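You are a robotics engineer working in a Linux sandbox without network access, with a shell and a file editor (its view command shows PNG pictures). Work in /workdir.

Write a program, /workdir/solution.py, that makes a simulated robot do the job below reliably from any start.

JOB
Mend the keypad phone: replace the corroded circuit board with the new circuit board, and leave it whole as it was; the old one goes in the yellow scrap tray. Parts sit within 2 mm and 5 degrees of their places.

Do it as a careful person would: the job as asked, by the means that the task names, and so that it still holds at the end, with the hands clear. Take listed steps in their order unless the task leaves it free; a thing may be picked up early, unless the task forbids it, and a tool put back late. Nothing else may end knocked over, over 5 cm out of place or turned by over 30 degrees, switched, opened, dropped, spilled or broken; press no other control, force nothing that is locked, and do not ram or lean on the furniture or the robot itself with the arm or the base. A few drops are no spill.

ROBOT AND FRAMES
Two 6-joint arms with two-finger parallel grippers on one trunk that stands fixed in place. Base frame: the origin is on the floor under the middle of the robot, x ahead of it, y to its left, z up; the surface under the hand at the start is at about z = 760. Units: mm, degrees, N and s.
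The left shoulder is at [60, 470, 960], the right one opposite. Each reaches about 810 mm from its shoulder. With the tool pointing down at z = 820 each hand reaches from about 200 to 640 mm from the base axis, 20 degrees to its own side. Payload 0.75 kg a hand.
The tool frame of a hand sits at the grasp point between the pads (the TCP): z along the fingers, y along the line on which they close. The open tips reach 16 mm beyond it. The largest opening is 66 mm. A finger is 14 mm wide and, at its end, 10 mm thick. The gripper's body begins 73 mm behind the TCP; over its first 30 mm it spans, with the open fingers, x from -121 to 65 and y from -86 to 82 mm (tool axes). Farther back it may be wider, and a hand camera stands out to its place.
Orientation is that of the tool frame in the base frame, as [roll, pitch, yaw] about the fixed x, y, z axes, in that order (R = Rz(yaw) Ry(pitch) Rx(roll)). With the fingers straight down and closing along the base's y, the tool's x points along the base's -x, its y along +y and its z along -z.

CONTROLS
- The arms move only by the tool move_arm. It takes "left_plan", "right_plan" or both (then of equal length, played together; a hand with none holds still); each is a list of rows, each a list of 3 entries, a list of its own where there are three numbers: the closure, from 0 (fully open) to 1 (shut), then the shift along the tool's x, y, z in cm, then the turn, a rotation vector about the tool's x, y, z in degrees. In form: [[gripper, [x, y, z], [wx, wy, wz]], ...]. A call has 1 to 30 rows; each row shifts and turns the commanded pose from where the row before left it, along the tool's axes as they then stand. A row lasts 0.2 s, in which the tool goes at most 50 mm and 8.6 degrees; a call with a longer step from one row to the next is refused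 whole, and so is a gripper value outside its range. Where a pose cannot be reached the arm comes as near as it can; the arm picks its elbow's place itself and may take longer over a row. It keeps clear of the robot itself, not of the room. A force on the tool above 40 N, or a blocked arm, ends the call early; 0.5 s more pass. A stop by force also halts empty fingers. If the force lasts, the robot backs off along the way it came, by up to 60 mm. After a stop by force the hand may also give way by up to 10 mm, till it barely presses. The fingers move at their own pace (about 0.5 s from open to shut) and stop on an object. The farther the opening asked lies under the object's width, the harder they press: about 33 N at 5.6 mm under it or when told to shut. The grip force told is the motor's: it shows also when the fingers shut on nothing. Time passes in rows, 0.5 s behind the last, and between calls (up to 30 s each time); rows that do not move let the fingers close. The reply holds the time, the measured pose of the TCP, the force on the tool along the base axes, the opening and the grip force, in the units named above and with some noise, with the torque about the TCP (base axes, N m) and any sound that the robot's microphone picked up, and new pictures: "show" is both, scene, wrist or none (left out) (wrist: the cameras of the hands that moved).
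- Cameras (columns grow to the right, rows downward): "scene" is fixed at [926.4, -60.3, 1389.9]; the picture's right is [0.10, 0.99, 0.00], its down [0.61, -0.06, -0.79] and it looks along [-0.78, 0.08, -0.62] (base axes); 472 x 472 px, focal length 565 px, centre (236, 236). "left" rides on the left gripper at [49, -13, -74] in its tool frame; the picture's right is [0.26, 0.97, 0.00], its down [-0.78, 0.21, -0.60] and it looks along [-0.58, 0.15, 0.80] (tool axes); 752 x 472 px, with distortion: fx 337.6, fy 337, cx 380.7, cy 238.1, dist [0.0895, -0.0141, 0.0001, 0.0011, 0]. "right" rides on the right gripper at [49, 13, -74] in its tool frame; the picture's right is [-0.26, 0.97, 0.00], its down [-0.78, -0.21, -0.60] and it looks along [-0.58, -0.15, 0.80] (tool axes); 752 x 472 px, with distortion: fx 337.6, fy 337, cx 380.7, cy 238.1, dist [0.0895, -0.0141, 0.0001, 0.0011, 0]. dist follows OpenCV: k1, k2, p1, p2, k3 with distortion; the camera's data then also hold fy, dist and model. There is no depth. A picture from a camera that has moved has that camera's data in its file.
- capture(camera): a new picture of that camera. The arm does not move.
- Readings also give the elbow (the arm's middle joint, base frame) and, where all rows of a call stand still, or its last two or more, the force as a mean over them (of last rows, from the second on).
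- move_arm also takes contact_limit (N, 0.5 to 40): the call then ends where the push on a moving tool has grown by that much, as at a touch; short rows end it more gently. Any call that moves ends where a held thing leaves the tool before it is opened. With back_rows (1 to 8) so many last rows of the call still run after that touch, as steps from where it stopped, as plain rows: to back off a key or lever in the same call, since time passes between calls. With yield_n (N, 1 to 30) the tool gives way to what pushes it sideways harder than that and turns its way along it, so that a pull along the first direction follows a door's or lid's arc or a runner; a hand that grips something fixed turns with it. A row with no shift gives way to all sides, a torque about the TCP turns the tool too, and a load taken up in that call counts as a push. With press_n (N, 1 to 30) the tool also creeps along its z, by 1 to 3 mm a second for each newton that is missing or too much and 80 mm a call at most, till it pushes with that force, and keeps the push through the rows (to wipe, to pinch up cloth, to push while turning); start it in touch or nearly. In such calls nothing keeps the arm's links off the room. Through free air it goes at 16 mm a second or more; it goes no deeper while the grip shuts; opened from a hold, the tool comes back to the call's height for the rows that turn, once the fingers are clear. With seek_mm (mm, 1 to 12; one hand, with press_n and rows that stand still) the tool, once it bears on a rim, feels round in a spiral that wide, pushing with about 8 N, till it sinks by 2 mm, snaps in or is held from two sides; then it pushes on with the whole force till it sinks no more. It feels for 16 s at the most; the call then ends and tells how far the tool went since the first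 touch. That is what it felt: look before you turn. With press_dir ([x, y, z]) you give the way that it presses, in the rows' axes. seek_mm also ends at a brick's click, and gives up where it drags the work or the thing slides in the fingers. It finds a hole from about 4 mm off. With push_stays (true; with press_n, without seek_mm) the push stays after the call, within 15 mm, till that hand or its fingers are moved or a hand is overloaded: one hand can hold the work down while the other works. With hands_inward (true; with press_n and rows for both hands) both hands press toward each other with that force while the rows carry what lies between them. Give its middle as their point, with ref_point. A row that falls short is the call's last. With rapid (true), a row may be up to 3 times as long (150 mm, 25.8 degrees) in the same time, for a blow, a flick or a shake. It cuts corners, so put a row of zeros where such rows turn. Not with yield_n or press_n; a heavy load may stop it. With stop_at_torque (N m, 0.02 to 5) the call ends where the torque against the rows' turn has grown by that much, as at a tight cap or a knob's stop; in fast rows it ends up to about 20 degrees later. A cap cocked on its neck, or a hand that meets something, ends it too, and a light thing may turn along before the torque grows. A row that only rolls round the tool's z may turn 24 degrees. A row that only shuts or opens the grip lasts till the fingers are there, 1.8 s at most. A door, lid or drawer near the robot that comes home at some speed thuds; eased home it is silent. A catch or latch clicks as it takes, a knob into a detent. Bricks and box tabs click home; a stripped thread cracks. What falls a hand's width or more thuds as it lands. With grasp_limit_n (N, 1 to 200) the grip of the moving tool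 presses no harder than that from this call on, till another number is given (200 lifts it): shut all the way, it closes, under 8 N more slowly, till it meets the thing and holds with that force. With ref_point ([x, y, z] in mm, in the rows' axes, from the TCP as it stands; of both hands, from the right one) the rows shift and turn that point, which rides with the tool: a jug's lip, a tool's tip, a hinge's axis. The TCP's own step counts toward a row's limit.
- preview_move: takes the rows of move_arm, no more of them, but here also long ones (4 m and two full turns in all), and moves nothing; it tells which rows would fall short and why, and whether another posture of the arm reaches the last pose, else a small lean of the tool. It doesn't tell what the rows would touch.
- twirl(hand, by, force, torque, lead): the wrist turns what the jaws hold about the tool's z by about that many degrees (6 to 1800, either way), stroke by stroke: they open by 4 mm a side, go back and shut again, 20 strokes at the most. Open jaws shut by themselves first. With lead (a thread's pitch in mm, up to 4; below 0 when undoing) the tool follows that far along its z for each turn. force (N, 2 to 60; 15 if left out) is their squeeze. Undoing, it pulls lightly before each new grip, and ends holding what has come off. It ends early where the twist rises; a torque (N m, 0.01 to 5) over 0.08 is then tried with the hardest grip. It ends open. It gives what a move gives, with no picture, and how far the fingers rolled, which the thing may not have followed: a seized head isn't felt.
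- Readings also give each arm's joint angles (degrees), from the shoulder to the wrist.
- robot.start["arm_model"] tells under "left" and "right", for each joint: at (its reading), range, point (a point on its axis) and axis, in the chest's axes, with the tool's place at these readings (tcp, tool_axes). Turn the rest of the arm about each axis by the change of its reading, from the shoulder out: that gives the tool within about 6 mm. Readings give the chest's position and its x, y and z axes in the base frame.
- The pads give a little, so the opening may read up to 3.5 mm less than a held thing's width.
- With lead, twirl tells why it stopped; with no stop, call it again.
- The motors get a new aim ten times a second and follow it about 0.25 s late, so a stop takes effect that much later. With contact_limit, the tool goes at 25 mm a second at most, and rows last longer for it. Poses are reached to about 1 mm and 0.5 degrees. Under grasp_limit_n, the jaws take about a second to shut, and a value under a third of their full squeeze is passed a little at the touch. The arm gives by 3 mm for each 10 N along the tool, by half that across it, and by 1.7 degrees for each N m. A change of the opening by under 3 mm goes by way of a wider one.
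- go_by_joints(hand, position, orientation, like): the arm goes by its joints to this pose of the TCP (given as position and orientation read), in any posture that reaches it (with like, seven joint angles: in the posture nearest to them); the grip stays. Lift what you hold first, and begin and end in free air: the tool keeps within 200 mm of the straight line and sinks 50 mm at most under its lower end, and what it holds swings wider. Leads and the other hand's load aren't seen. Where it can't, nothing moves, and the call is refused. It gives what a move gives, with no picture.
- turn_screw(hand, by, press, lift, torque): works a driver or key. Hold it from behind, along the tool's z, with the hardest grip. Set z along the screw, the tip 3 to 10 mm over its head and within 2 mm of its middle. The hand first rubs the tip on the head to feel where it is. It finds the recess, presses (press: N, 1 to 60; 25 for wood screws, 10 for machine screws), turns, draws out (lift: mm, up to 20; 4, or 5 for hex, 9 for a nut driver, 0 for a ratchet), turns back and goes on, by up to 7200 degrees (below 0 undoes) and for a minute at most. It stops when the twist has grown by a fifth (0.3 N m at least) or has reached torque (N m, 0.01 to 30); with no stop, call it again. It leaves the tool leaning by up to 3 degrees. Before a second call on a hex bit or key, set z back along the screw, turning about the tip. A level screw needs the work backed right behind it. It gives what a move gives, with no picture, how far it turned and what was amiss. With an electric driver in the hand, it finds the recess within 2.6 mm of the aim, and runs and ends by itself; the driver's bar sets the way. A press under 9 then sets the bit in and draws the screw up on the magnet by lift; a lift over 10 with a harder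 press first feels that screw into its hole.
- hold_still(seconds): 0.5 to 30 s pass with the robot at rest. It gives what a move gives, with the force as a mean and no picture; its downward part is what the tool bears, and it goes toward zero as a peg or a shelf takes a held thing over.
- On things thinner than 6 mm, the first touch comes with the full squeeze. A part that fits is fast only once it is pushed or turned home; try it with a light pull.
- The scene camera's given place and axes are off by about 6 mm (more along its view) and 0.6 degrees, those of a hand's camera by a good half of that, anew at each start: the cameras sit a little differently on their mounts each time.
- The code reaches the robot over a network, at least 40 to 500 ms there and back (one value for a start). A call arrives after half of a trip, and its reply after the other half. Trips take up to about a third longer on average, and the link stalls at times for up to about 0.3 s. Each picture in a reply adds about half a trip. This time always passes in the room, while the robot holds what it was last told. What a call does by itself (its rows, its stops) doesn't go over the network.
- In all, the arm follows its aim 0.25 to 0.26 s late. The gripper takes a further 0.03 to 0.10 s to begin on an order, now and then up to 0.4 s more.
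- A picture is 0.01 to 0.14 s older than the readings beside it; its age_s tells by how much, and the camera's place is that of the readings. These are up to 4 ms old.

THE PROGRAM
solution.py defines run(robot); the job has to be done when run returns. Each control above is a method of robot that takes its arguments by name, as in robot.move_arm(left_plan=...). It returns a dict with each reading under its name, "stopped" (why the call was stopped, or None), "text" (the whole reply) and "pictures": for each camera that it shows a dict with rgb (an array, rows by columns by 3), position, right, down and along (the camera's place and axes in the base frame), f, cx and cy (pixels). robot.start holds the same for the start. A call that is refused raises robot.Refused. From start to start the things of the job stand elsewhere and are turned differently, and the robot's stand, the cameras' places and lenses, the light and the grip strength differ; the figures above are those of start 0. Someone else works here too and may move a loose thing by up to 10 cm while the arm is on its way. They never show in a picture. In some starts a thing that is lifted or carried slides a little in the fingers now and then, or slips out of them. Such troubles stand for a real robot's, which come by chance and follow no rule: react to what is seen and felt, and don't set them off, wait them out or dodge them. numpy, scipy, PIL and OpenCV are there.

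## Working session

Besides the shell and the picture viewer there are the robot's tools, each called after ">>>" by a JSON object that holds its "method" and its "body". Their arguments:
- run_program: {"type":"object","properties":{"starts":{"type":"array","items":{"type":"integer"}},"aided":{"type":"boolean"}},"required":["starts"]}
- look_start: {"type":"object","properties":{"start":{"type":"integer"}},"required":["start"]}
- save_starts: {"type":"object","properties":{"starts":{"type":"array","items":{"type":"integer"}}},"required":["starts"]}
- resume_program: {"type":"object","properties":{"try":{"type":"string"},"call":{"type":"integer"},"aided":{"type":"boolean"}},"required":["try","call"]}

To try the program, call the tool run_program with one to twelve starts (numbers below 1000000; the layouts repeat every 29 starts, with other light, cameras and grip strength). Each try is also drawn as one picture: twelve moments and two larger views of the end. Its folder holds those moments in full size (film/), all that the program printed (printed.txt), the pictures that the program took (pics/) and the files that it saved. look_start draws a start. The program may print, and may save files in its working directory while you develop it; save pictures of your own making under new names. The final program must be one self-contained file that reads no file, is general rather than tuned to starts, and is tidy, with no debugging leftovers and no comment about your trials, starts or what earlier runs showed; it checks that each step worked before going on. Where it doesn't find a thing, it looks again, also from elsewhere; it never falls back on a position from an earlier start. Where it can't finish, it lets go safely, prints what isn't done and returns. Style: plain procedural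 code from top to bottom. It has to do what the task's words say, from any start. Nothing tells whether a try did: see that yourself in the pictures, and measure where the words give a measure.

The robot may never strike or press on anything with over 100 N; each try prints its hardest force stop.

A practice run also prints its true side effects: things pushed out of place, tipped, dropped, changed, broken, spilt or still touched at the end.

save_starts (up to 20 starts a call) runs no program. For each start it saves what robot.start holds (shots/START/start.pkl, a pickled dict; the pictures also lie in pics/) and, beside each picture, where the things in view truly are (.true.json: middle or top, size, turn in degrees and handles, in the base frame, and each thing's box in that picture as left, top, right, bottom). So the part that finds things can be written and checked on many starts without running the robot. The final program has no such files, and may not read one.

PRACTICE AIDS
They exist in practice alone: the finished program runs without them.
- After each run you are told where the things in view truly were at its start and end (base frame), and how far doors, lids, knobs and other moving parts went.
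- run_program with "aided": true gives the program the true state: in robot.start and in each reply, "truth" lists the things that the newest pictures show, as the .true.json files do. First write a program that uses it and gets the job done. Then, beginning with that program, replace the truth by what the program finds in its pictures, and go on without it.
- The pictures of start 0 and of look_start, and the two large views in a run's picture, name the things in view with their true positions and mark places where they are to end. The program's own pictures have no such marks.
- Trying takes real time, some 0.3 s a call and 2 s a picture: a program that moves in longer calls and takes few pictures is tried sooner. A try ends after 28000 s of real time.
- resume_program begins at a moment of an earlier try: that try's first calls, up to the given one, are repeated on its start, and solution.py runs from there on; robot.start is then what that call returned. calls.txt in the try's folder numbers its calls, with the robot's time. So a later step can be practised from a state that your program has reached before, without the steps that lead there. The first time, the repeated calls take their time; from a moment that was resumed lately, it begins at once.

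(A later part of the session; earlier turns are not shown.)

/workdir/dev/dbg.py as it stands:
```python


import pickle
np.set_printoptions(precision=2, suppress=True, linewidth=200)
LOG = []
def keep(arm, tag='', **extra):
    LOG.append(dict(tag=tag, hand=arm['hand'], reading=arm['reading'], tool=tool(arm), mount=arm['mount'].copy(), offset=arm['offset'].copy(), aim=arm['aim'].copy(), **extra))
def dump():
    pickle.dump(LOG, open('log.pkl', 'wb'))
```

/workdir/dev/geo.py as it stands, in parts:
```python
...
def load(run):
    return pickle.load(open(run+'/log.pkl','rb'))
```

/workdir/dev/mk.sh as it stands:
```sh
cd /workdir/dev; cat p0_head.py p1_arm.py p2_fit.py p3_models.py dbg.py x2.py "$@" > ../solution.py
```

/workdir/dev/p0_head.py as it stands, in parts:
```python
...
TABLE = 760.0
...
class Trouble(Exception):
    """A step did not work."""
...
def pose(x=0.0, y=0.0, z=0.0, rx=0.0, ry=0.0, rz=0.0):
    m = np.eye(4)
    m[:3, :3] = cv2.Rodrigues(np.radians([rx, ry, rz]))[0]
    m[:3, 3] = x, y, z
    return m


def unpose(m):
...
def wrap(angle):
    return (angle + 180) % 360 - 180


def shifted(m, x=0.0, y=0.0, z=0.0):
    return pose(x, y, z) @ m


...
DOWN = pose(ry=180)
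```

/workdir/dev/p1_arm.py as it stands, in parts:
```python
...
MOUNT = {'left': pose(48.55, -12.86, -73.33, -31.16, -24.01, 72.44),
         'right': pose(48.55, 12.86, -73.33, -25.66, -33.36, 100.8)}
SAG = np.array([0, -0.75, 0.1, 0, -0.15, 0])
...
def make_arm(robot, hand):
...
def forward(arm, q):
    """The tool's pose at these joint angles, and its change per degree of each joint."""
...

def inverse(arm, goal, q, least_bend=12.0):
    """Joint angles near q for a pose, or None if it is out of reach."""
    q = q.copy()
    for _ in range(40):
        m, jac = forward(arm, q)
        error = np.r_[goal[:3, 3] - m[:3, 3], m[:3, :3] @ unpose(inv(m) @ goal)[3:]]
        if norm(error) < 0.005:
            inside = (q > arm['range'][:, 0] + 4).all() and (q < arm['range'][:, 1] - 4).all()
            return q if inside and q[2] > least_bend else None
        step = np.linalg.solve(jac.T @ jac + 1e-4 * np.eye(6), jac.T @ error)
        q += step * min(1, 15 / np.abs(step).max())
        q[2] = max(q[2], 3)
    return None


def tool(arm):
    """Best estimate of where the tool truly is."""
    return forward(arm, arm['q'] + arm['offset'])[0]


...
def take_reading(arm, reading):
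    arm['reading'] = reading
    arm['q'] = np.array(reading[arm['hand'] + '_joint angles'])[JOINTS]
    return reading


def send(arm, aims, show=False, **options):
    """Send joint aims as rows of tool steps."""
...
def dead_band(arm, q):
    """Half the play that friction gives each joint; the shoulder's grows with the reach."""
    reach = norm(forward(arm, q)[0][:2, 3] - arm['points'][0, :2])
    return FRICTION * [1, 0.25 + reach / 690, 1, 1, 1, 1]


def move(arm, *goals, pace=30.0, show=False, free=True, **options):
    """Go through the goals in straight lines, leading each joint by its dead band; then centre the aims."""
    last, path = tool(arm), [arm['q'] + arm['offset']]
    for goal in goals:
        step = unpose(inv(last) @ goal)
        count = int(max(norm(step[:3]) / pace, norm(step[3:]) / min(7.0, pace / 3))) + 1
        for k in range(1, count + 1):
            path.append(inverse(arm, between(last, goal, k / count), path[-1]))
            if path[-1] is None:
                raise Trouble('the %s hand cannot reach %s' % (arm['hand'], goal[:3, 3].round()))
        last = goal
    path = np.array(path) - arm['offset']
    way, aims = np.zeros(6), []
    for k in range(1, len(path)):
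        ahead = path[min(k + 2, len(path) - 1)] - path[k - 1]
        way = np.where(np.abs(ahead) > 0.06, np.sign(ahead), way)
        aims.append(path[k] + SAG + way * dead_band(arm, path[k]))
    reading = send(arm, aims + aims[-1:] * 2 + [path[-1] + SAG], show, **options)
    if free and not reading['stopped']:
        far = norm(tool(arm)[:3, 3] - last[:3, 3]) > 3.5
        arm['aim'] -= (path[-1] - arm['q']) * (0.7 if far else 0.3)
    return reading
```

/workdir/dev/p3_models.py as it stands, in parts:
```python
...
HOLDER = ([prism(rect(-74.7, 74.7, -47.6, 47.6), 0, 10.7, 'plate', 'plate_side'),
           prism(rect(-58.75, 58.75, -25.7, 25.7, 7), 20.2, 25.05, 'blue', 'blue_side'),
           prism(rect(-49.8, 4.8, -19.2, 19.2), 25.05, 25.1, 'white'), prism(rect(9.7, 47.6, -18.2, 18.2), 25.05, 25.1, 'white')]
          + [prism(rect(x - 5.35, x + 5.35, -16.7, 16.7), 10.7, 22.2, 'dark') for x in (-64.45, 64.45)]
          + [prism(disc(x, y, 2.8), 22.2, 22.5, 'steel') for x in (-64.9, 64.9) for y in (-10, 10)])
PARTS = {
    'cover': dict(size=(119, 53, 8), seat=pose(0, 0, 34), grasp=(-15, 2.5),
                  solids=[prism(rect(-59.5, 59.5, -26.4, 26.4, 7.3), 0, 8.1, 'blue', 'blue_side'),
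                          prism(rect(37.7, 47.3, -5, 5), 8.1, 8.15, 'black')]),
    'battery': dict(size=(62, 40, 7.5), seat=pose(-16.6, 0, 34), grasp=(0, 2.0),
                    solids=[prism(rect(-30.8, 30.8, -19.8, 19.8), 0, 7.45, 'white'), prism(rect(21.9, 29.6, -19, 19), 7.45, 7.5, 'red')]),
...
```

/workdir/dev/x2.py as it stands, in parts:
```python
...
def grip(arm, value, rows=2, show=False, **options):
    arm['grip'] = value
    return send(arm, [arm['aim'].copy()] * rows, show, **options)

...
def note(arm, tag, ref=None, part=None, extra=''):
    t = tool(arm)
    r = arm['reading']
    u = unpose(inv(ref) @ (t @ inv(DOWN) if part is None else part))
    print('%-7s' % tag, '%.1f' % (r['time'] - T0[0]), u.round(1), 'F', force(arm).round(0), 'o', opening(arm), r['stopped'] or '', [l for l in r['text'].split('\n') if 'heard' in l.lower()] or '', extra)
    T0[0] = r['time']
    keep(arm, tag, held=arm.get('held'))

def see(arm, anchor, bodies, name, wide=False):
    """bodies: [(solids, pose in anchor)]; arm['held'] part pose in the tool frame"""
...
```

>>> {"method": "resume_program", "body": {"try": "runs/015_start0", "call": 87}}

```text
start 0: the program ran to its end; ended at 270 s after 23 calls; force stops 0; side effects: wk board old is still touched; picture: runs/017_start0/film.png
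truly, at the start (base frame, mm): new circuit board middle [463.0, 187.0, 765.0], turned 151.0 degrees; inner frame middle [350.0, -50.0, 792.0], turned -90.0 degrees; blue back cover middle [350.0, -50.0, 798.0], turned -90.0 degrees; yellow scrap tray top [350.0, -215.0, 764.0], turned -90.0 degrees; board rest middle [431.0, 101.0, 765.0], turned -63.0 degrees; keypad phone holder middle [350.0, -50.0, 774.0], turned -90.0 degrees; yellow scrap tray middle [350.0, -215.0, 771.0], turned -90.0 degrees; spare battery middle [565.0, -110.0, 763.0], turned -90.0 degrees; charging plug middle [423.0, -380.0, 763.0], turned -90.0 degrees; spare battery middle [565.0, -175.0, 763.0], turned -90.0 degrees; spare battery middle [565.0, -240.0, 763.0], turned -90.0 degrees; phone with a flat battery middle [550.0, -310.0, 764.0], turned 90.0 degrees
truly, at the end (base frame, mm): new circuit board middle [463.0, 187.0, 765.0], turned 151.0 degrees; keypad phone battery middle [475.0, -228.0, 764.0], turned -90.0 degrees; inner frame middle [473.0, -111.0, 765.0], turned 0.0 degrees; blue back cover middle [324.0, -313.0, 765.0], turned -90.0 degrees; corroded circuit board middle [352.0, -46.0, 815.0], turned -90.0 degrees; yellow scrap tray top [350.0, -215.0, 764.0], turned -90.0 degrees; keypad phone holder middle [350.0, -50.0, 774.0], turned -90.0 degrees; yellow scrap tray middle [350.0, -215.0, 771.0], turned -90.0 degrees; board rest middle [431.0, 101.0, 765.0], turned -63.0 degrees; spare battery middle [565.0, -110.0, 763.0], turned -90.0 degrees; spare battery middle [565.0, -175.0, 763.0], turned -90.0 degrees; spare battery middle [565.0, -240.0, 763.0], turned -90.0 degrees; phone with a flat battery middle [550.0, -310.0, 764.0], turned 90.0 degrees; rubber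 band middle [734.0, 144.0, 761.0]
first   225.5 [-1.6 -0.5 17.3  0.2 -0.7  0.2] F [ 2.  2. -1.] o 40.8   [57.1 37.8 79.9  0.1 61.6 54.5]
first   2.3 [-1.5 -3.5 17.3 -0.3  0.5 -0.3] F [-1. -1.  0.] o 40.8   [56.7 37.9 79.7  0.7 62.4 54.4]
tiny    2.0 [-1.2 -3.3 17.4 -0.2  0.3 -0.2] F [-1. -1. -1.] o 40.8   [56.7 37.9 79.6  0.7 62.4 54.4]
tiny    1.8 [-1.1 -3.  17.6 -0.1  0.3 -0.2] F [-1. -1. -0.] o 40.8   [56.7 37.9 79.6  0.7 62.4 54.4]
tiny    1.8 [-1.  -2.8 17.9 -0.   0.3 -0.2] F [-0. -0. -0.] o 40.8   [56.7 37.9 79.5  0.7 62.4 54.4]
tiny    1.8 [-0.9 -2.6 18.1 -0.   0.3 -0.2] F [-1. -1. -0.] o 40.8   [56.7 37.9 79.5  0.7 62.4 54.4]
tiny    1.9 [-0.8 -2.5 18.4  0.1  0.3 -0.2] F [-0. -1. -1.] o 40.8   [56.7 37.9 79.5  0.7 62.4 54.4]
tiny    1.8 [-0.8 -2.3 18.5  0.1  0.3 -0.2] F [-0. -0. -0.] o 40.8   [56.7 37.9 79.4  0.7 62.4 54.4]
tiny    1.8 [-0.7 -2.2 18.7  0.1  0.3 -0.1] F [-0. -1. -0.] o 40.8   [56.7 37.9 79.4  0.7 62.4 54.4]
y+.5    1.7 [-0.7 -2.1 18.9  0.2  0.4 -0.1] F [ 0. -1.  0.] o 40.8   [56.7 37.9 79.4  0.7 62.4 54.4]
y+.5    1.9 [-0.5 -1.7 19.5  0.2  0.3 -0.2] F [-2. -4.  0.] o 40.8   [56.8 37.9 79.3  0.7 62.5 54.4]
y+.5    1.8 [-0.2 -1.3 19.8  0.2  0.2 -0.2] F [-2. -2. -1.] o 40.8   [56.8 37.9 79.2  0.7 62.5 54.4]
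y+.5    1.8 [ 0.4 -0.5 20.8  0.3 -0.1 -0.2] F [-2. -2. -0.] o 40.8   [56.8 37.9 78.9  0.7 62.7 54.4]
y+.5    1.8 [ 0.7 -0.1 21.1  0.3 -0.  -0.2] F [-2. -2.  0.] o 40.8   [56.8 37.9 78.8  0.7 62.7 54.4]
y+.5    1.9 [ 1.1  0.7 22.5  0.4  0.1 -0.2] F [-2. -3.  0.] o 40.8   [56.8 37.9 78.5  0.7 62.9 54.4]
y+.5    1.8 [ 1.8  1.8 23.5  0.8 -0.2 -0.2] F [-2. -4. -1.] o 40.8   [56.8 37.9 78.3  0.7 63.  54.5]
y+.5    1.8 [ 1.   2.5 23.7  0.6 -0.1 -0.3] F [-2. -3. -1.] o 40.8   [56.9 38.  78.2  0.7 63.1 54.6]
pulse   2.3 [ 1.7  4.6 25.4  0.8 -0.3 -0.2] F [-1. -2.  0.] o 40.8   [57.  38.  77.7  0.7 63.3 54.7]
pulse   3.0 [ 1.   3.3 25.2  0.4  0.  -0.3] F [-1. -1.  0.] o 40.8   [56.9 38.1 77.7  0.7 63.7 54.7]
pulse   2.2 [ 1.6  3.7 25.7  0.6 -0.3 -0. ] F [0. 0. 0.] o 40.8   [56.9 38.1 77.5  0.7 63.8 54.7]
pulse   2.2 [ 1.8  3.9 25.8  0.7 -0.5  0. ] F [0. 0. 0.] o 40.8   [56.9 38.1 77.4  0.7 63.8 54.7]
pulse   2.2 [ 1.7  3.8 25.5  0.6 -0.5  0. ] F [-0.  0.  1.] o 40.8   [56.9 38.1 77.4  0.6 63.8 54.7]
pulse   2.2 [ 2.   4.3 26.   0.7 -0.5 -0. ] F [0. 1. 0.] o 40.8   [56.9 38.1 77.3  0.6 63.8 54.7]
```

```bash
cd /workdir; cat > dev/e9.py <<'EOF'

def run(robot):
    arm = make_arm(robot, 'right')
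    arm['mount'] = MOUNT['right'] @ pose(2.88, 0.17, -2.87, 0.06, 0.18, 0.11)
    arm['offset'] = np.array([ 0.17,-0.2,0.31,-0.28,0.34,2.69])
    arm['aim'] = arm['q'] + SAG
    arm['grip'] = 1.0
    holder = pose(350, -50, TABLE)
    name = 'old board'; seat = holder @ PARTS[name]['seat']
    arm['held'] = inv(pose(-20, 0, 17.6) @ DOWN)
    def step(tag, wide=False):
        s = see(arm, holder, HOLDER, name, wide); note(arm, tag, seat, tool(arm) @ arm['held'], arm['q'])
    try:
        move(arm, shifted(seat, z=15) @ inv(arm['held']), show=True); step('first', True)
        c = arm['aim'].copy(); b = dead_band(arm, arm['q']) * [1, 1, 1, 1, -1, 1]
        for k in range(7):
            send(arm, [c + a * b for a in (-1.7, -1.7, -1.7, 1, 1, 1, 0)], show=True); step('oneside', k == 0)
        for k in range(6):
            send(arm, [c + a * b for a in (1.7, 1.7, -1.5, -1.5, 1.3, 1.3, -1.15, -1.15, 1, 1, -.85, -.85, 0)], show=True); step('degauss', k == 0)
        for k in range(6):
            send(arm, [c + a * b for a in (-1.7, -4, -6, -3, -1.7, 1, 1, 1, 0)], show=True); step('big', k == 0)
    finally:
        dump()
EOF
sh dev/mk.sh e9.py
```

```text
(no output)
```

>>> {"method": "resume_program", "body": {"try": "runs/015_start0", "call": 87}}

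```text
start 0: the program ran to its end; ended at 290 s after 20 calls; force stops 0; side effects: wk board old is still touched; picture: runs/018_start0/film.png
truly, at the start (base frame, mm): new circuit board middle [463.0, 187.0, 765.0], turned 151.0 degrees; inner frame middle [350.0, -50.0, 792.0], turned -90.0 degrees; blue back cover middle [350.0, -50.0, 798.0], turned -90.0 degrees; yellow scrap tray top [350.0, -215.0, 764.0], turned -90.0 degrees; board rest middle [431.0, 101.0, 765.0], turned -63.0 degrees; keypad phone holder middle [350.0, -50.0, 774.0], turned -90.0 degrees; yellow scrap tray middle [350.0, -215.0, 771.0], turned -90.0 degrees; spare battery middle [565.0, -110.0, 763.0], turned -90.0 degrees; charging plug middle [423.0, -380.0, 763.0], turned -90.0 degrees; spare battery middle [565.0, -175.0, 763.0], turned -90.0 degrees; spare battery middle [565.0, -240.0, 763.0], turned -90.0 degrees; phone with a flat battery middle [550.0, -310.0, 764.0], turned 90.0 degrees
truly, at the end (base frame, mm): new circuit board middle [463.0, 187.0, 765.0], turned 151.0 degrees; keypad phone battery middle [475.0, -228.0, 764.0], turned -90.0 degrees; inner frame middle [473.0, -111.0, 765.0], turned 0.0 degrees; blue back cover middle [324.0, -313.0, 765.0], turned -90.0 degrees; corroded circuit board middle [350.0, -56.0, 809.0], turned -90.0 degrees; yellow scrap tray top [350.0, -215.0, 764.0], turned -90.0 degrees; keypad phone holder middle [350.0, -50.0, 774.0], turned -90.0 degrees; yellow scrap tray middle [350.0, -215.0, 771.0], turned -90.0 degrees; board rest middle [431.0, 101.0, 765.0], turned -63.0 degrees; spare battery middle [565.0, -110.0, 763.0], turned -90.0 degrees; spare battery middle [565.0, -175.0, 763.0],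 turned -90.0 degrees; spare battery middle [565.0, -240.0, 763.0], turned -90.0 degrees; phone with a flat battery middle [550.0, -310.0, 764.0], turned 90.0 degrees
first   225.5 [-2.1 -0.7 17.   0.2 -0.6  0.2] F [ 1.  1. -1.] o 40.8   [57.2 37.8 79.9  0.1 61.5 54.6]
oneside 3.1 [-2.4 -2.8 19.   0.2 -0.2  0.2] F [-1. -0.  0.] o 40.8   [57.  37.4 80.3  0.4 61.7 54.4]
oneside 3.1 [-1.2 -3.9 17.6 -0.1 -0.5  0.2] F [-1. -1. -1.] o 40.8   [56.8 37.5 80.3  0.3 61.7 54.3]
oneside 2.8 [-0.4 -5.2 18.5 -0.  -0.3  0.1] F [-2. -2. -1.] o 40.8   [56.6 37.3 80.5  0.4 61.7 54.2]
oneside 2.9 [-0.6 -5.4 19.7 -0.2 -0.2  0.1] F [-2. -3. -0.] o 40.8   [56.6 37.3 80.3  0.4 62.2 54.2]
oneside 2.8 [-1.5 -3.7 18.4  0.2 -0.3  0. ] F [-1. -2. -1.] o 40.8   [56.8 37.3 80.5  0.4 61.5 54.4]
oneside 2.8 [-1.5 -2.4 21.5  0.2 -0.3  0.2] F [-2. -2. -0.] o 40.8   [57.  37.2 80.   0.2 62.  54.5]
oneside 2.8 [-1.5 -3.7 18.3  0.2 -0.3  0.3] F [-0. -0. -0.] o 40.8   [56.8 37.4 80.3  0.4 61.8 54.3]
degauss 4.0 [-0.1 -5.3 17.3 -0.1 -0.4  0.3] F [-0. -1. -2.] o 40.8   [56.7 37.4 80.6  0.2 61.5 54.1]
degauss 4.2 [ 0.4 -4.6 17.9 -0.2 -0.2  0.1] F [-0. -1. -1.] o 40.8   [56.7 37.6 80.1  0.2 61.9 54.4]
degauss 4.0 [-0.9 -4.3 17.8 -0.2 -0.2  0.2] F [1. 2. 0.] o 40.8   [56.8 37.6 80.2  0.2 61.9 54.4]
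degauss 4.1 [-1.2 -4.8 17.3 -0.  -0.1  0.3] F [ 2.  2. -0.] o 40.8   [56.7 37.4 80.5  0.4 61.6 54. ]
degauss 3.9 [ 2.2 -2.7 22.8  0.5 -0.4  0.1] F [ 1.  1. -1.] o 40.8   [56.6 37.2 79.8  0.3 62.  54.1]
degauss 4.0 [-1.6 -6.  15.7 -0.5 -0.   0. ] F [ 1.  1. -2.] o 40.8   [56.7 37.7 80.4  0.4 62.  54.3]
big     3.2 [-0.8 -3.7 19.7  0.1 -0.3  0.1] F [2. 2. 0.] o 40.8   [56.8 37.3 80.3  0.4 61.8 54.2]
big     3.4 [ 1.7 -3.3 20.4  0.3 -0.2 -0.2] F [-0.  0. -0.] o 40.8   [56.5 37.6 79.5  0.4 62.3 54.2]
big     3.3 [-0.5 -5.4 19.   0.1 -0.2 -0.2] F [-0. -0.  0.] o 40.8   [56.6 37.2 80.6  0.6 61.7 54.3]
big     3.2 [-0.5 -4.4 19.3  0.1 -0.2  0.1] F [-1. -0. -0.] o 40.8   [56.7 37.2 80.5  0.4 61.6 54.2]
big     3.2 [ 1.8 -7.5 18.3 -0.1 -0.2 -0. ] F [-2. -3. -1.] o 40.8   [56.3 37.2 80.7  0.4 61.7 53.9]
big     3.2 [ 0.4 -6.1 19.9  0.1 -0.3 -0.1] F [-0.  0. -1.] o 40.8   [56.5 37.1 80.6  0.4 61.8 54.1]
```

```bash
cd /workdir; cat > dev/e9.py <<'EOF'

def trim(arm, goal, held, joints):
    now, jac = forward(arm, arm['q'] + arm['offset'])
    a, b = now @ held, goal @ held
    jac[:3] += np.radians(np.cross(jac[3:].T, a[:3, 3] - now[:3, 3])).T
    error = np.r_[b[:3, 3] - a[:3, 3], unpose(b @ inv(a))[3:]]
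    w = np.array([1, 1, 0.3 if 1 not in joints else 1, .3, .5, 1])
    dq = np.zeros(6)
    J = w[:, None] * jac[:, joints]
    dq[joints] = np.linalg.solve(J.T @ J + 0.02 * np.eye(len(joints)), J.T @ (w * error))
    lever = norm(jac * np.array([1, 1, 1, 1, 1, 1])[:, None], axis=0)
    dq[np.abs(dq) * lever < 0.12] = 0
    c = arm['aim'] + dq
    send(arm, [c + np.sign(dq) * dead_band(arm, arm['q'])] * 3 + [c], show=True)
    return dq

def run(robot):
    arm = make_arm(robot, 'right')
    arm['mount'] = MOUNT['right'] @ pose(2.88, 0.17, -2.87, 0.06, 0.18, 0.11)
    arm['offset'] = np.array([ 0.17,-0.2,0.31,-0.28,0.34,2.69])
    arm['aim'] = arm['q'] + SAG
    arm['grip'] = 1.0
    holder = pose(350, -50, TABLE)
    name = 'old board'; seat = holder @ PARTS[name]['seat']
    arm['held'] = inv(pose(-20, 0, 17.6) @ DOWN)
    def step(tag, wide=False, dq=''):
        s = see(arm, holder, HOLDER, name, wide); note(arm, tag, seat, tool(arm) @ arm['held'], dq)
    try:
        move(arm, shifted(seat, z=15) @ inv(arm['held']), show=True); step('first', True)
        for joints in ([3, 4, 5], [3, 4, 5], [0, 2, 3, 4, 5], [0, 2, 3, 4, 5], [0, 1, 2, 3, 4, 5], [0, 1, 2, 3, 4, 5]):
            print(joints)
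            move(arm, shifted(seat, z=25, x=5) @ inv(arm['held']), shifted(seat, z=10) @ inv(arm['held']), pace=8, show=True); step('coarse', True)
            for k in range(4):
                dq = trim(arm, shifted(seat, z=10) @ inv(arm['held']), arm['held'], joints); step('trim', dq=dq)
    finally:
        dump()
EOF
sh dev/mk.sh e9.py
```

```text
(no output)
```

>>> {"method": "resume_program", "body": {"try": "runs/015_start0", "call": 87}}

```text
start 0: the program ran to its end; ended at 298 s after 31 calls; force stops 0; side effects: wk board old is still touched; picture: runs/019_start0/film.png
truly, at the start (base frame, mm): new circuit board middle [463.0, 187.0, 765.0], turned 151.0 degrees; inner frame middle [350.0, -50.0, 792.0], turned -90.0 degrees; blue back cover middle [350.0, -50.0, 798.0], turned -90.0 degrees; yellow scrap tray top [350.0, -215.0, 764.0], turned -90.0 degrees; board rest middle [431.0, 101.0, 765.0], turned -63.0 degrees; keypad phone holder middle [350.0, -50.0, 774.0], turned -90.0 degrees; yellow scrap tray middle [350.0, -215.0, 771.0], turned -90.0 degrees; spare battery middle [565.0, -110.0, 763.0], turned -90.0 degrees; charging plug middle [423.0, -380.0, 763.0], turned -90.0 degrees; spare battery middle [565.0, -175.0, 763.0], turned -90.0 degrees; spare battery middle [565.0, -240.0, 763.0], turned -90.0 degrees; phone with a flat battery middle [550.0, -310.0, 764.0], turned 90.0 degrees
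truly, at the end (base frame, mm): new circuit board middle [463.0, 187.0, 765.0], turned 151.0 degrees; keypad phone battery middle [475.0, -228.0, 764.0], turned -90.0 degrees; inner frame middle [473.0, -111.0, 765.0], turned 0.0 degrees; blue back cover middle [324.0, -313.0, 765.0], turned -90.0 degrees; corroded circuit board middle [352.0, -50.0, 798.0], turned -90.0 degrees; yellow scrap tray top [350.0, -215.0, 764.0], turned -90.0 degrees; keypad phone holder middle [350.0, -50.0, 774.0], turned -90.0 degrees; yellow scrap tray middle [350.0, -215.0, 771.0], turned -90.0 degrees; board rest middle [431.0, 101.0, 765.0], turned -63.0 degrees; spare battery middle [565.0, -110.0, 763.0], turned -90.0 degrees; spare battery middle [565.0, -175.0, 763.0], turned -90.0 degrees; spare battery middle [565.0, -240.0, 763.0], turned -90.0 degrees; phone with a flat battery middle [550.0, -310.0, 764.0], turned 90.0 degrees; rubber band middle [734.0, 144.0, 761.0]
 [-2. -3. -0.] o 40.8   
trim    2.4 [ 0.5  0.4 14.5  0.1 -0.1 -0.1] F [ 1.  1. -1.] o 40.8   [ 0.    0.    0.    0.08  0.05 -0.16]
trim    2.2 [-0.4  0.1 13.4  0.  -0.   0.1] F [1. 2. 0.] o 40.8   [ 0.    0.    0.    0.06  0.18 -0.12]
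trim    2.2 [-0.1 -0.3 12.5  0.1 -0.   0.1] F [1. 3. 0.] o 40.8   [ 0.    0.    0.   -0.09 -0.04  0.14]
trim    2.2 [-0.2 -0.3 12.4  0.1  0.   0.1] F [ 0. -0. -0.] o 40.8   [ 0.    0.    0.    0.   -0.07  0.  ]
[0, 2, 3, 4, 5]
coarse  2.8 [ 1.6 -1.2  9.7  0.1  0.   0.2] F [-1.  0. -1.] o 40.8   
trim    2.4 [ 0.1 -0.5 10.   0.   0.1 -0.4] F [ 2.  2. -0.] o 40.8   [ 0.23  0.   -0.06  0.    0.05  0.45]
trim    2.1 [ 0.3  1.1  9.9  0.4 -0.   0.4] F [ 1.  0. -1.] o 40.8   [ 0.06  0.    0.   -0.07 -0.08 -0.26]
trim    2.3 [-0.9  0.1 10.6 -0.1 -0.3 -0.3] F [-1. -2. -0.] o 40.8   [ 0.03  0.   -0.02 -0.15  0.28  0.45]
trim    2.2 [-0.4  0.4 10.7  0.1 -0.1  0.1] F [-1. -0. -1.] o 40.8   [-0.21  0.    0.1   0.28 -0.24 -0.6 ]
[0, 2, 3, 4, 5]
coarse  3.0 [-0.3  0.  10.6  0.   0.1 -0. ] F [-0.  1.  0.] o 40.8   
trim    2.3 [ 0.4  0.5 10.5  0.3  0.2  0.1] F [ 1.  1. -1.] o 40.8   [ 0.    0.    0.13 -0.1  -0.25  0.  ]
trim    2.2 [-1.6 -2.4  8.1 -0.  -0.1  0.1] F [-0. -1. -1.] o 40.8   [ 0.11  0.    0.11 -0.26  0.    0.35]
trim    2.4 [ 1.7  2.6 12.8  0.8 -0.2 -0. ] F [-0. -2. -1.] o 40.8   [-0.1   0.   -0.43  0.25 -0.04 -0.17]
trim    2.3 [ 0.6  1.1 10.8  0.4 -0.1 -0.1] F [ 0.  1. -0.] o 40.8   [ 0.06  0.    0.58 -0.16 -0.12  0.11]
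[0, 1, 2, 3, 4, 5]
coarse  2.8 [ 2.5 -0.8  8.1 -0.1 -0.3 -0.1] F [1. 0. 0.] o 40.8   
trim    2.4 [-2.2 -0.   8.9 -0.3  0.4 -0.1] F [-2. -3. -1.] o 40.8   [ 0.19 -0.28  0.1   0.28  0.24  0.  ]
trim    2.2 [ 0.2  1.4  9.8  0.2 -0.1  0.3] F [2. 2. 0.] o 40.8   [-0.11 -0.16  0.07 -0.26 -0.31 -0.13]
trim    2.3 [-0.8 -0.4  9.8 -0.1 -0.2 -0.2] F [ 2.  3. -1.] o 40.8   [-0.05 -0.12  0.16  0.    0.12  0.28]
trim    2.3 [-1.2 -0.8 10.  -0.1  0.1  0. ] F [-0. -1. -1.] o 40.8   [-0.15  0.08 -0.21  0.22  0.09 -0.48]
[0, 1, 2, 3, 4, 5]
coarse  3.2 [-0.6 -0.8  9.6  0.1  0.1 -0.2] F [ 2.  1. -0.] o 40.8   
trim    2.3 [-1.  -0.4 10.6 -0.2  0.  -0.2] F [-2. -2. -1.] o 40.8   [ 0.03  0.09 -0.25 -0.11  0.1   0.  ]
trim    2.3 [ 0.4  1.9 10.1  0.4  0.2  0.5] F [ 1.  1. -0.] o 40.8   [-0.09  0.11 -0.06  0.05 -0.2  -0.31]
trim    2.3 [ 0.   0.  10.4  0.2  0.7 -0.1] F [0. 1. 0.] o 40.8   [ 0.05 -0.13  0.28 -0.33  0.08  0.66]
trim    2.2 [ 2.4 -0.7  9.4 -0.1 -0.8 -0.2] F [ 1. -0. -1.] o 40.8   [ 0.26 -0.04  0.2  -0.68 -0.28  0.48]
```

```bash
cd /workdir; head -14 runs/019_start0/printed.txt
```

```text
first   225.5 [-2.  -0.6 17.4  0.2 -0.5  0.1] F [ 2.  2. -1.] o 40.8   
[3, 4, 5]
coarse  3.0 [ 1.2 -2.4 12.1 -0.  -0.2 -0.2] F [-1. -1.  0.] o 40.8   
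trim    2.4 [ 0.2  1.  12.4  0.8  0.3  0.1] F [ 0.  2. -1.] o 40.8   [ 0.    0.    0.    0.67 -0.33 -0.54]
trim    2.4 [-1.  -2.3 12.   0.1  0.4  0.2] F [-0.  0. -1.] o 40.8   [ 0.    0.    0.   -0.14  0.25  0.12]
trim    2.3 [ 1.   1.1 12.6  0.9 -0.  -0.1] F [-0. -1. -0.] o 40.8   [ 0.    0.    0.    0.14 -0.67  0.14]
trim    2.2 [ 0.4  0.3 12.5  0.7  0.1 -0.1] F [ 0. -1. -1.] o 40.8   [ 0.    0.    0.    0.06  0.41 -0.15]
[3, 4, 5]
coarse  2.8 [ 0.3 -0.  13.7  0.  -0.2 -0.1] F [-2. -3. -0.] o 40.8   
trim    2.4 [ 0.5  0.4 14.5  0.1 -0.1 -0.1] F [ 1.  1. -1.] o 40.8   [ 0.    0.    0.    0.08  0.05 -0.16]
trim    2.2 [-0.4  0.1 13.4  0.  -0.   0.1] F [1. 2. 0.] o 40.8   [ 0.    0.    0.    0.06  0.18 -0.12]
trim    2.2 [-0.1 -0.3 12.5  0.1 -0.   0.1] F [1. 3. 0.] o 40.8   [ 0.    0.    0.   -0.09 -0.04  0.14]
trim    2.2 [-0.2 -0.3 12.4  0.1  0.   0.1] F [ 0. -0. -0.] o 40.8   [ 0.    0.    0.    0.   -0.07  0.  ]
[0, 2, 3, 4, 5]
```

```bash
cd /workdir; cat > dev/e10.py <<'EOF'

def run(robot):
    arm = make_arm(robot, 'right')
    arm['mount'] = MOUNT['right'] @ pose(2.88, 0.17, -2.87, 0.06, 0.18, 0.11)
    arm['offset'] = np.array([ 0.17,-0.2,0.31,-0.28,0.34,2.69])
    arm['aim'] = arm['q'] + SAG
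    arm['grip'] = 1.0
    holder = pose(350, -50, TABLE)
    name = 'old board'; seat = holder @ PARTS[name]['seat']
    arm['held'] = inv(pose(-20, 0, 17.6) @ DOWN)
    def step(tag, wide=False):
        s = see(arm, holder, HOLDER, name, wide); keep(arm, tag)
        return np.r_[unpose(inv(seat) @ tool(arm) @ arm['held']), arm['q']]
    def raw(rows, **o):
        take_reading(arm, robot.move_arm(right_plan=[[1.0, [v / 10 for v in r], [0, 0, 0]] for r in rows], show='wrist', **o))
    try:
        move(arm, shifted(seat, z=15) @ inv(arm['held']), show=True); step('first', True)
        d = np.array([.84, .54, 0])
        raw([-2 * d]); step('x')
        for n in (12, 6, 3, 1):
            out = []
            for k in range(7):
                raw([d * 4.8 / n] * n + [0 * d] + [-d * 4.8 / n] * n + [0 * d]); out.append(step('n%d' % n))
            out = np.array(out)
            print(n, 'x', out[:, 0].round(1), 'y', out[:, 1].round(1), 'z', out[:, 2].round(1), 'q0', out[:, 6])
    finally:
        dump()
EOF
sh dev/mk.sh e10.py
```

```text
(no output)
```

>>> {"method": "resume_program", "body": {"try": "runs/015_start0", "call": 87}}

```text
start 0: the program ran to its end; ended at 340 s after 30 calls; force stops 0; side effects: wk board old is still touched; picture: runs/020_start0/film.png
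truly, at the start (base frame, mm): new circuit board middle [463.0, 187.0, 765.0], turned 151.0 degrees; inner frame middle [350.0, -50.0, 792.0], turned -90.0 degrees; blue back cover middle [350.0, -50.0, 798.0], turned -90.0 degrees; yellow scrap tray top [350.0, -215.0, 764.0], turned -90.0 degrees; board rest middle [431.0, 101.0, 765.0], turned -63.0 degrees; keypad phone holder middle [350.0, -50.0, 774.0], turned -90.0 degrees; yellow scrap tray middle [350.0, -215.0, 771.0], turned -90.0 degrees; spare battery middle [565.0, -110.0, 763.0], turned -90.0 degrees; charging plug middle [423.0, -380.0, 763.0], turned -90.0 degrees; spare battery middle [565.0, -175.0, 763.0], turned -90.0 degrees; spare battery middle [565.0, -240.0, 763.0], turned -90.0 degrees; phone with a flat battery middle [550.0, -310.0, 764.0], turned 90.0 degrees
truly, at the end (base frame, mm): new circuit board middle [463.0, 187.0, 765.0], turned 151.0 degrees; keypad phone battery middle [475.0, -228.0, 764.0], turned -90.0 degrees; inner frame middle [473.0, -111.0, 765.0], turned 0.0 degrees; blue back cover middle [324.0, -313.0, 765.0], turned -90.0 degrees; corroded circuit board middle [351.0, -52.0, 810.0], turned -90.0 degrees; yellow scrap tray top [350.0, -215.0, 764.0], turned -90.0 degrees; keypad phone holder middle [350.0, -50.0, 774.0], turned -90.0 degrees; yellow scrap tray middle [350.0, -215.0, 771.0], turned -90.0 degrees; board rest middle [431.0, 101.0, 765.0], turned -63.0 degrees; spare battery middle [565.0, -110.0, 763.0], turned -90.0 degrees; spare battery middle [565.0, -175.0, 763.0], turned -90.0 degrees; spare battery middle [565.0, -240.0, 763.0], turned -90.0 degrees; phone with a flat battery middle [550.0, -310.0, 764.0], turned 90.0 degrees
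12 x [-0.7 -0.1 -0.3  0.  -0.4  1.2  0.1] y [-2.4 -2.5 -2.1 -2.5 -2.  -2.8 -2.2] z [18.  18.9 19.2 19.2 19.8 20.  20.1] q0 [56.9 56.8 56.9 56.8 56.9 56.7 56.8]
6 x [ 0.2  0.  -0.4  0.3  0.   0.3  0.9] y [-2.4 -2.1 -1.6 -2.1 -1.8 -2.  -2. ] z [20.  20.2 20.3 20.4 20.5 20.8 21. ] q0 [56.8 56.8 56.9 56.8 56.8 56.8 56.7]
3 x [ 0.3  0.4  1.2  0.3 -0.   0.3  0.7] y [-1.6 -1.9 -2.4 -1.6 -1.8 -1.8 -1.8] z [21.1 20.9 20.9 20.9 20.6 20.8 21. ] q0 [56.8 56.8 56.7 56.8 56.8 56.8 56.8]
1 x [ 0.1 -0.6 -1.  -0.  -0.1  0.2  1. ] y [-1.5 -1.  -0.8 -1.7 -1.8 -1.8 -2.3] z [20.9 20.9 20.8 20.8 21.  21.3 21.3] q0 [56.8 56.9 57.  56.8 56.8 56.8 56.7]
```

```bash
cd /workdir; python3 - <<'EOF'
s=open('dev/e10.py').read()
i=s.index("        raw([-2 * d])"); j=s.index("    finally")
s=s[:i]+'''        raw([3 * d]); step('x')
        for size in (.9, -1.4, 1.9, -2.9):
            out = []
            raw([d * 3 * np.sign(size)] * 1); step('x')
            for k in range(8):
                raw([d * size, 0 * d]); out.append(step('s'))
            out = np.array(out)
            print(size, 'tang', np.diff(out[:, :2] @ [-.84, .54]).round(1), 'rad', np.diff(out[:, :2] @ [.54, .84]).round(1), 'z', np.diff(out[:, 2]).round(1), 'yaw', np.diff(out[:, 5]).round(1))
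'''+s[j:]
open('dev/e10.py','w').write(s)
EOF
sh dev/mk.sh e10.py
```

```text
(no output)
```

>>> {"method": "resume_program", "body": {"try": "runs/015_start0", "call": 87}}

```text
start 0: the program ran to its end; ended at 293 s after 38 calls; force stops 0; side effects: wk board old is still touched; picture: runs/021_start0/film.png
truly, at the start (base frame, mm): new circuit board middle [463.0, 187.0, 765.0], turned 151.0 degrees; inner frame middle [350.0, -50.0, 792.0], turned -90.0 degrees; blue back cover middle [350.0, -50.0, 798.0], turned -90.0 degrees; yellow scrap tray top [350.0, -215.0, 764.0], turned -90.0 degrees; board rest middle [431.0, 101.0, 765.0], turned -63.0 degrees; keypad phone holder middle [350.0, -50.0, 774.0], turned -90.0 degrees; yellow scrap tray middle [350.0, -215.0, 771.0], turned -90.0 degrees; spare battery middle [565.0, -110.0, 763.0], turned -90.0 degrees; charging plug middle [423.0, -380.0, 763.0], turned -90.0 degrees; spare battery middle [565.0, -175.0, 763.0], turned -90.0 degrees; spare battery middle [565.0, -240.0, 763.0], turned -90.0 degrees; phone with a flat battery middle [550.0, -310.0, 764.0], turned 90.0 degrees
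truly, at the end (base frame, mm): new circuit board middle [463.0, 187.0, 765.0], turned 151.0 degrees; keypad phone battery middle [475.0, -228.0, 764.0], turned -90.0 degrees; inner frame middle [473.0, -111.0, 765.0], turned 0.0 degrees; blue back cover middle [324.0, -313.0, 765.0], turned -90.0 degrees; corroded circuit board middle [356.0, -57.0, 809.0], turned -89.0 degrees; yellow scrap tray top [350.0, -215.0, 764.0], turned -90.0 degrees; keypad phone holder middle [350.0, -50.0, 774.0], turned -90.0 degrees; yellow scrap tray middle [350.0, -215.0, 771.0], turned -90.0 degrees; board rest middle [431.0, 101.0, 765.0], turned -63.0 degrees; spare battery middle [565.0, -110.0, 763.0], turned -90.0 degrees; spare battery middle [565.0, -175.0, 763.0], turned -90.0 degrees; spare battery middle [565.0, -240.0, 763.0], turned -90.0 degrees; phone with a flat battery middle [550.0, -310.0, 764.0], turned 90.0 degrees; rubber band middle [734.0, 144.0, 761.0]
0.9 tang [0.6 1.1 1.2 0.3 0.3 1.5 1.2] rad [-0.3 -0.2 -0.  -0.   0.1 -0.1 -0. ] z [ 0.  -0.   0.3  0.3 -0.1  0.2  0.1] yaw [-0.1 -0.   0.   0.  -0.1  0.1  0.1]
-1.4 tang [-1.6 -1.3 -1.6 -0.5 -1.5 -2.6 -1. ] rad [-0.1  0.2  0.3  0.2  0.   0.1 -0.1] z [-0.2  0.5  0.3  0.2  0.1  0.1  0.4] yaw [ 0.1  0.1  0.   0.  -0.1 -0.1  0.1]
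1.9 tang [2.1 2.2 2.  2.3 0.8 2.2 2.2] rad [-0.1  0.  -0.1 -0.1 -0.2 -0.1 -0.3] z [-0.1  0.2 -0.1 -0.2  0.1 -0.2  0.2] yaw [ 0.1 -0.   0.1  0.1  0.3  0.   0. ]
-2.9 tang [-3.5 -2.7 -3.  -3.2 -1.8 -2.8 -3. ] rad [ 0.3 -0.1 -0.   0.1 -0.2  0.1 -0. ] z [-0.8  0.2  0.1  0.3  0.   0.2  0.1] yaw [-0.4  0.1 -0.1  0.1  0.1  0.   0.1]
```

```bash
cd /workdir; python3 - <<'EOF'
s=open('dev/p1_arm.py').read()
s=s.replace("def move(arm, *goals, pace=30.0, show=False, free=True, **options):","def move(arm, *goals, pace=30.0, lead=1.0, show=False, free=True, **options):")
s=s.replace("way * dead_band(arm, path[k]))","lead * way * dead_band(arm, path[k]))")
open('dev/p1_arm.py','w').write(s)
s=open('dev/e10.py').read()
i=s.index("        d = np.array"); j=s.index("    finally")
s=s[:i]+'''        for lead in (.7, .4, .0) * 3:
            move(arm, shifted(seat, z=25, x=5) @ inv(arm['held']), shifted(seat, z=10) @ inv(arm['held']), pace=8, show=True); out = [step('coarse', True)]
            for k in range(5):
                move(arm, shifted(seat, z=10) @ inv(arm['held']), pace=8, lead=lead, show=True); out.append(step('s'))
            out = np.array(out)
            print(lead, 'x', out[:, 0].round(1), 'y', out[:, 1].round(1), 'z', (out[:, 2] - 10).round(1))
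'''+s[j:]
open('dev/e10.py','w').write(s)
EOF
sh dev/mk.sh e10.py
```

```text
(no output)
```

>>> {"method": "resume_program", "body": {"try": "runs/015_start0", "call": 87}}

```text
start 0: the program ran to its end; ended at 356 s after 55 calls; force stops 0; side effects: wk board old is still touched; picture: runs/022_start0/film.png
truly, at the start (base frame, mm): new circuit board middle [463.0, 187.0, 765.0], turned 151.0 degrees; inner frame middle [350.0, -50.0, 792.0], turned -90.0 degrees; blue back cover middle [350.0, -50.0, 798.0], turned -90.0 degrees; yellow scrap tray top [350.0, -215.0, 764.0], turned -90.0 degrees; board rest middle [431.0, 101.0, 765.0], turned -63.0 degrees; keypad phone holder middle [350.0, -50.0, 774.0], turned -90.0 degrees; yellow scrap tray middle [350.0, -215.0, 771.0], turned -90.0 degrees; spare battery middle [565.0, -110.0, 763.0], turned -90.0 degrees; charging plug middle [423.0, -380.0, 763.0], turned -90.0 degrees; spare battery middle [565.0, -175.0, 763.0], turned -90.0 degrees; spare battery middle [565.0, -240.0, 763.0], turned -90.0 degrees; phone with a flat battery middle [550.0, -310.0, 764.0], turned 90.0 degrees
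truly, at the end (base frame, mm): new circuit board middle [463.0, 187.0, 765.0], turned 151.0 degrees; keypad phone battery middle [475.0, -228.0, 764.0], turned -90.0 degrees; inner frame middle [473.0, -111.0, 765.0], turned 0.0 degrees; blue back cover middle [324.0, -313.0, 765.0], turned -90.0 degrees; corroded circuit board middle [350.0, -50.0, 797.0], turned -90.0 degrees; yellow scrap tray top [350.0, -215.0, 764.0], turned -90.0 degrees; keypad phone holder middle [350.0, -50.0, 774.0], turned -90.0 degrees; yellow scrap tray middle [350.0, -215.0, 771.0], turned -90.0 degrees; board rest middle [431.0, 101.0, 765.0], turned -63.0 degrees; spare battery middle [565.0, -110.0, 763.0], turned -90.0 degrees; spare battery middle [565.0, -175.0, 763.0], turned -90.0 degrees; spare battery middle [565.0, -240.0, 763.0], turned -90.0 degrees; phone with a flat battery middle [550.0, -310.0, 764.0], turned 90.0 degrees
0.7 x [ 0.1  1.8  0.8 -0.5  0.6 -0.1] y [-2.8 -0.3 -1.5 -1.4  0.5  1.2] z [ 2.8  4.9  1.1 -1.6 -1.2 -1. ]
0.4 x [-0.7  1.5 -0.9 -1.1 -0.7 -0.3] y [-0.7  0.1  1.1  0.   0.4  0.6] z [-2.2 -1.6 -1.8 -1.9 -1.7 -1.5]
0.0 x [ 0.7  0.6  0.3  0.1 -0.3 -1. ] y [1.4 1.3 0.9 0.7 0.3 0.5] z [ 0.9  1.   0.3  0.5 -0.7 -0.9]
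0.7 x [-0.4 -0.7  0.3  0.9  0.5 -0.6] y [-1.5 -0.4 -0.3 -0.2  1.2 -0.3] z [ 0.1  1.3  1.5  1.4  1.3 -0.1]
0.4 x [-3.3 -1.5  0.2  0.8  1.3  1.5] y [-0.9 -1.   0.1  0.2  0.8 -0. ] z [-2.5 -0.   0.4  0.8  1.   2.7]
0.0 x [0.7 1.  1.1 1.1 0.9 0.6] y [-1.  -0.7 -0.4 -0.2 -0.  -0.1] z [-2.  -1.6 -1.3 -0.9 -0.8 -0.8]
0.7 x [-2.5 -2.  -1.5 -0.  -0.5 -1. ] y [ 2.2  1.8 -0.9  0.1 -1.1 -2.7] z [ 0.5  0.2  0.1  0.2 -2.3 -2.3]
0.4 x [ 1.3  1.1 -0.4 -0.2  0.3  0.4] y [-0.2  0.1  0.1 -0.   0.7  0.2] z [1.6 1.5 0.7 0.9 1.3 1.4]
0.0 x [ 1.6  1.3  0.6  0.2 -0.1 -0.2] y [ 0.6  0.7  0.  -0.1 -0.2 -0.3] z [-0.7 -0.7 -1.7 -1.7 -1.6 -1.7]
```

```bash
cd /workdir; python3 - <<'EOF'
import json, numpy as np, pickle
for s in range(29):
    T={}
    for c in ('scene','left','right'):
        for t in json.load(open(f'shots/{s}/pics/000_{c}.true.json'))['things']: T.setdefault(t['name'],t)
    b=T['new circuit board']; h=T['keypad phone holder']['centre']; r=T.get('board rest',{})
    print(s,h[:2],'board',b['centre'],b['yaw'],b['tilt'],b['foot_top_z'],'dist %.0f'%np.hypot(b['centre'][0]-60,b['centre'][1]-470),'rest',r.get('centre'),r.get('yaw'), 'd %.0f'%np.hypot(*(np.array(r['centre'][:2])-b['centre'][:2])))
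d=pickle.load(open('shots/0/start.pkl','rb')); print(d['arm_model']['left']['range'], d['arm_model']['left']['at'])
EOF
```

```text
0 [350.0, -50.0] board [463.0, 187.0, 765.0] 151.0 3 [760.0, 770.0] dist 492 rest [431.0, 101.0, 765.0] -63.0 d 92
1 [350.0, 50.0] board [396.0, 181.0, 769.0] -37.0 8 [759.0, 780.0] dist 443 rest [327.0, 171.0, 765.0] -79.0 d 70
2 [350.0, 50.0] board [318.0, 139.0, 763.0] -88.0 0 [760.0, 765.0] dist 420 rest [350.0, 195.0, 765.0] -90.0 d 64
3 [350.0, 50.0] board [366.0, 192.0, 772.0] 136.0 10 [760.0, 783.0] dist 413 rest [409.0, 217.0, 765.0] -91.0 d 50
4 [350.0, 50.0] board [444.0, 224.0, 769.0] -42.0 7 [760.0, 778.0] dist 456 rest [443.0, 170.0, 765.0] -110.0 d 54
5 [450.0, -50.0] board [472.0, 174.0, 768.0] 139.0 7 [760.0, 777.0] dist 507 rest [425.0, 102.0, 765.0] -73.0 d 86
6 [450.0, -50.0] board [532.0, 204.0, 763.0] -91.0 0 [760.0, 765.0] dist 542 rest [450.0, 95.0, 765.0] -90.0 d 136
7 [350.0, 50.0] board [344.0, 179.0, 765.0] 91.0 5 [760.0, 770.0] dist 407 rest [436.0, 218.0, 765.0] -98.0 d 100
8 [350.0, 50.0] board [358.0, 191.0, 770.0] 53.0 8 [760.0, 779.0] dist 408 rest [424.0, 179.0, 765.0] -65.0 d 67
9 [450.0, -50.0] board [375.0, 188.0, 763.0] 92.0 0 [760.0, 765.0] dist 423 rest [450.0, 95.0, 765.0] -90.0 d 119
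10 [350.0, 50.0] board [375.0, 186.0, 767.0] -149.0 0 [764.0, 769.0] dist 424 rest [440.0, 202.0, 765.0] -102.0 d 67
11 [450.0, 50.0] board [490.0, 194.0, 769.0] -80.0 7 [760.0, 778.0] dist 511 rest [570.0, 224.0, 765.0] -60.0 d 85
12 [350.0, 50.0] board [398.0, 184.0, 772.0] -126.0 10 [760.0, 784.0] dist 443 rest [354.0, 213.0, 765.0] -108.0 d 53
13 [350.0, 0.0] board [460.0, 101.0, 774.0] -97.0 0 [771.0, 776.0] dist 544 rest [430.0, 106.0, 765.0] -87.0 d 30
14 [450.0, -50.0] board [374.0, 153.0, 763.0] -62.0 0 [760.0, 765.0] dist 446 rest [450.0, 95.0, 765.0] -90.0 d 96
15 [400.0, 50.0] board [485.0, 156.0, 765.0] -84.0 3 [760.0, 770.0] dist 528 rest [389.0, 184.0, 765.0] -79.0 d 100
16 [450.0, 50.0] board [436.0, 197.0, 770.0] 12.0 15 [760.0, 780.0] dist 465 rest [492.0, 196.0, 765.0] -66.0 d 56
17 [450.0, -50.0] board [426.0, 156.0, 768.0] -83.0 16 [760.0, 776.0] dist 482 rest [505.0, 123.0, 765.0] -97.0 d 86
18 [350.0, 50.0] board [413.0, 207.0, 769.0] 85.0 18 [760.0, 779.0] dist 440 rest [370.0, 245.0, 765.0] -107.0 d 57
19 [450.0, 50.0] board [524.0, 162.0, 768.0] -73.0 6 [759.0, 776.0] dist 557 rest [430.0, 183.0, 765.0] -103.0 d 96
20 [450.0, -50.0] board [462.0, 180.0, 769.0] 19.0 9 [760.0, 778.0] dist 496 rest [525.0, 133.0, 765.0] -99.0 d 79
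21 [450.0, -50.0] board [397.0, 169.0, 765.0] -161.0 2 [760.0, 770.0] dist 452 rest [450.0, 95.0, 765.0] -90.0 d 91
22 [450.0, -50.0] board [453.0, 107.0, 771.0] -142.0 10 [759.0, 784.0] dist 535 rest [481.0, 134.0, 765.0] -89.0 d 39
23 [450.0, -50.0] board [451.0, 209.0, 763.0] 109.0 0 [760.0, 765.0] dist 470 rest [450.0, 95.0, 765.0] -90.0 d 114
24 [350.0, 50.0] board [442.0, 239.0, 765.0] 90.0 5 [760.0, 770.0] dist 446 rest [432.0, 191.0, 765.0] -104.0 d 49
25 [400.0, 50.0] board [385.0, 235.0, 769.0] 27.0 7 [760.0, 778.0] dist 401 rest [447.0, 185.0, 765.0] -119.0 d 80
26 [350.0, 0.0] board [435.0, 167.0, 765.0] -146.0 6 [760.0, 770.0] dist 482 rest [350.0, 145.0, 765.0] -90.0 d 88
27 [350.0, 0.0] board [449.0, 185.0, 769.0] 140.0 6 [760.0, 777.0] dist 482 rest [426.0, 130.0, 765.0] -114.0 d 60
28 [350.0, -50.0] board [333.0, 112.0, 772.0] -141.0 19 [760.0, 784.0] dist 450 rest [291.0, 95.0, 765.0] -59.0 d 45Traceback (most recent call last):
  File "<stdin>", line 8, in <module>
KeyError: 'arm_model'
```

```bash
cd /workdir; python3 - <<'EOF'
s=open('dev/p1_arm.py').read()
a=s.index("def inverse("); b=s.index("def tool(")
s=s[:a]+'''def inverse(arm, goal, q=None, least_bend=12.0):
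    """Joint angles for a pose, or None if it is out of reach."""
    q = np.array([50.0, 30, 80, 0, 70, 0]) if q is None else q.copy()
    for _ in range(60):
        m, jac = forward(arm, q)
        error = np.r_[goal[:3, 3] - m[:3, 3], m[:3, :3] @ unpose(inv(m) @ goal)[3:]]
        if norm(error) < 0.005:
            q[5] = wrap(q[5])
            inside = (q > arm['range'][:, 0] + 3).all() and (q < arm['range'][:, 1] - 3).all()
            return q if inside and q[2] > least_bend else None
        step = np.linalg.solve(jac.T @ jac + 1e-4 * np.eye(6), jac.T @ error)
        q += step * min(1, 15 / np.abs(step[:5]).max())
        q[2] = max(q[2], 3)
    return None


'''+s[b:]
a=s.index("    last, path = tool(arm), [arm['q']"); b=s.index("    path = np.array(path) - arm['offset']")
s=s[:a]+'''    last, path = tool(arm), [arm['q'] + arm['offset']]
    for goal in goals:
        begin, end = path[-1], inverse(arm, goal)
        if end is None:
            raise Trouble('the %s hand cannot reach %s' % (arm['hand'], goal[:3, 3].round()))
        turn = max(norm(unpose(inv(last) @ goal)[3:]), abs(end[5] - begin[5] - end[0] + begin[0]))
        count = int(max(norm(goal[:3, 3] - last[:3, 3]) / pace, turn / min(7.0, pace / 3))) + 1
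        for share in np.arange(1, count + 1) / count:
            q = begin + share * (end - begin)
            via = forward(arm, q)[0]
            via[:3, 3] = last[:3, 3] + share * (goal[:3, 3] - last[:3, 3])
            straight = inverse(arm, via, q)
            path.append(q if straight is None else straight)
        last = goal
'''+s[b:]
open('dev/p1_arm.py','w').write(s)
EOF
cat > dev/e11.py <<'EOF'

def run(robot):
    arms = {h: make_arm(robot, h) for h in ('left', 'right')}
    T = {t['name']: t for t in robot.start['truth'] if 'centre' in t}
    c = T['keypad phone holder']['centre']
    try:
        for arm in arms.values():
            keep(arm, 'start', truth=T)
            move(arm, pose(290, 330 * arm['side'], 1020) @ DOWN, show=True); keep(arm, 'rest')
            grip(arm, .45, 3, show=True); keep(arm, 'rest40'); arm['grip'] = 0
        for arm in arms.values():
            move(arm, pose(300, 130 * arm['side'], 1000) @ DOWN, show=True); keep(arm, 'survey')
            if arm['side'] > 0:
                b = T['new circuit board']
                for flip in (0, 180):
                    g = pose(*b['centre'], rz=b['yaw'] + 90 + flip)
                    if inverse(arm, g @ pose(-35, 0, 85) @ DOWN) is not None:
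                        move(arm, g @ pose(-35, 0, 85) @ DOWN, show=True); keep(arm, 'board')
                        move(arm, g @ pose(-20, 0, 50) @ DOWN, show=True); keep(arm, 'board')
                        move(arm, g @ pose(-20, 0, 110) @ DOWN)
                        break
            else:
                move(arm, pose(c[0] - 35, c[1] - 165, 860) @ DOWN, show=True); keep(arm, 'tray')
            move(arm, pose(290, 330 * arm['side'], 1020) @ DOWN)
    finally:
        dump()
EOF
sh dev/mk.sh e11.py; python3 -c "
import pickle
d=pickle.load(open('runs/016_start0/log.pkl','rb'))
print(d[0]['reading'].keys())"
```

```text
dict_keys(['stopped', 'text', 'time', 'left_position', 'left_orientation', 'left_ft_force', 'left_wrist_torque', 'left_opening', 'left_gripper_force', 'left_joint angles', 'left_elbow', 'right_position', 'right_orientation', 'right_ft_force', 'right_wrist_torque', 'right_opening', 'right_gripper_force', 'right_joint angles', 'right_elbow', "right joints allow a turn about the tool's z of", 'chest position', 'chest axes', 'truth', 'pictures'])
```

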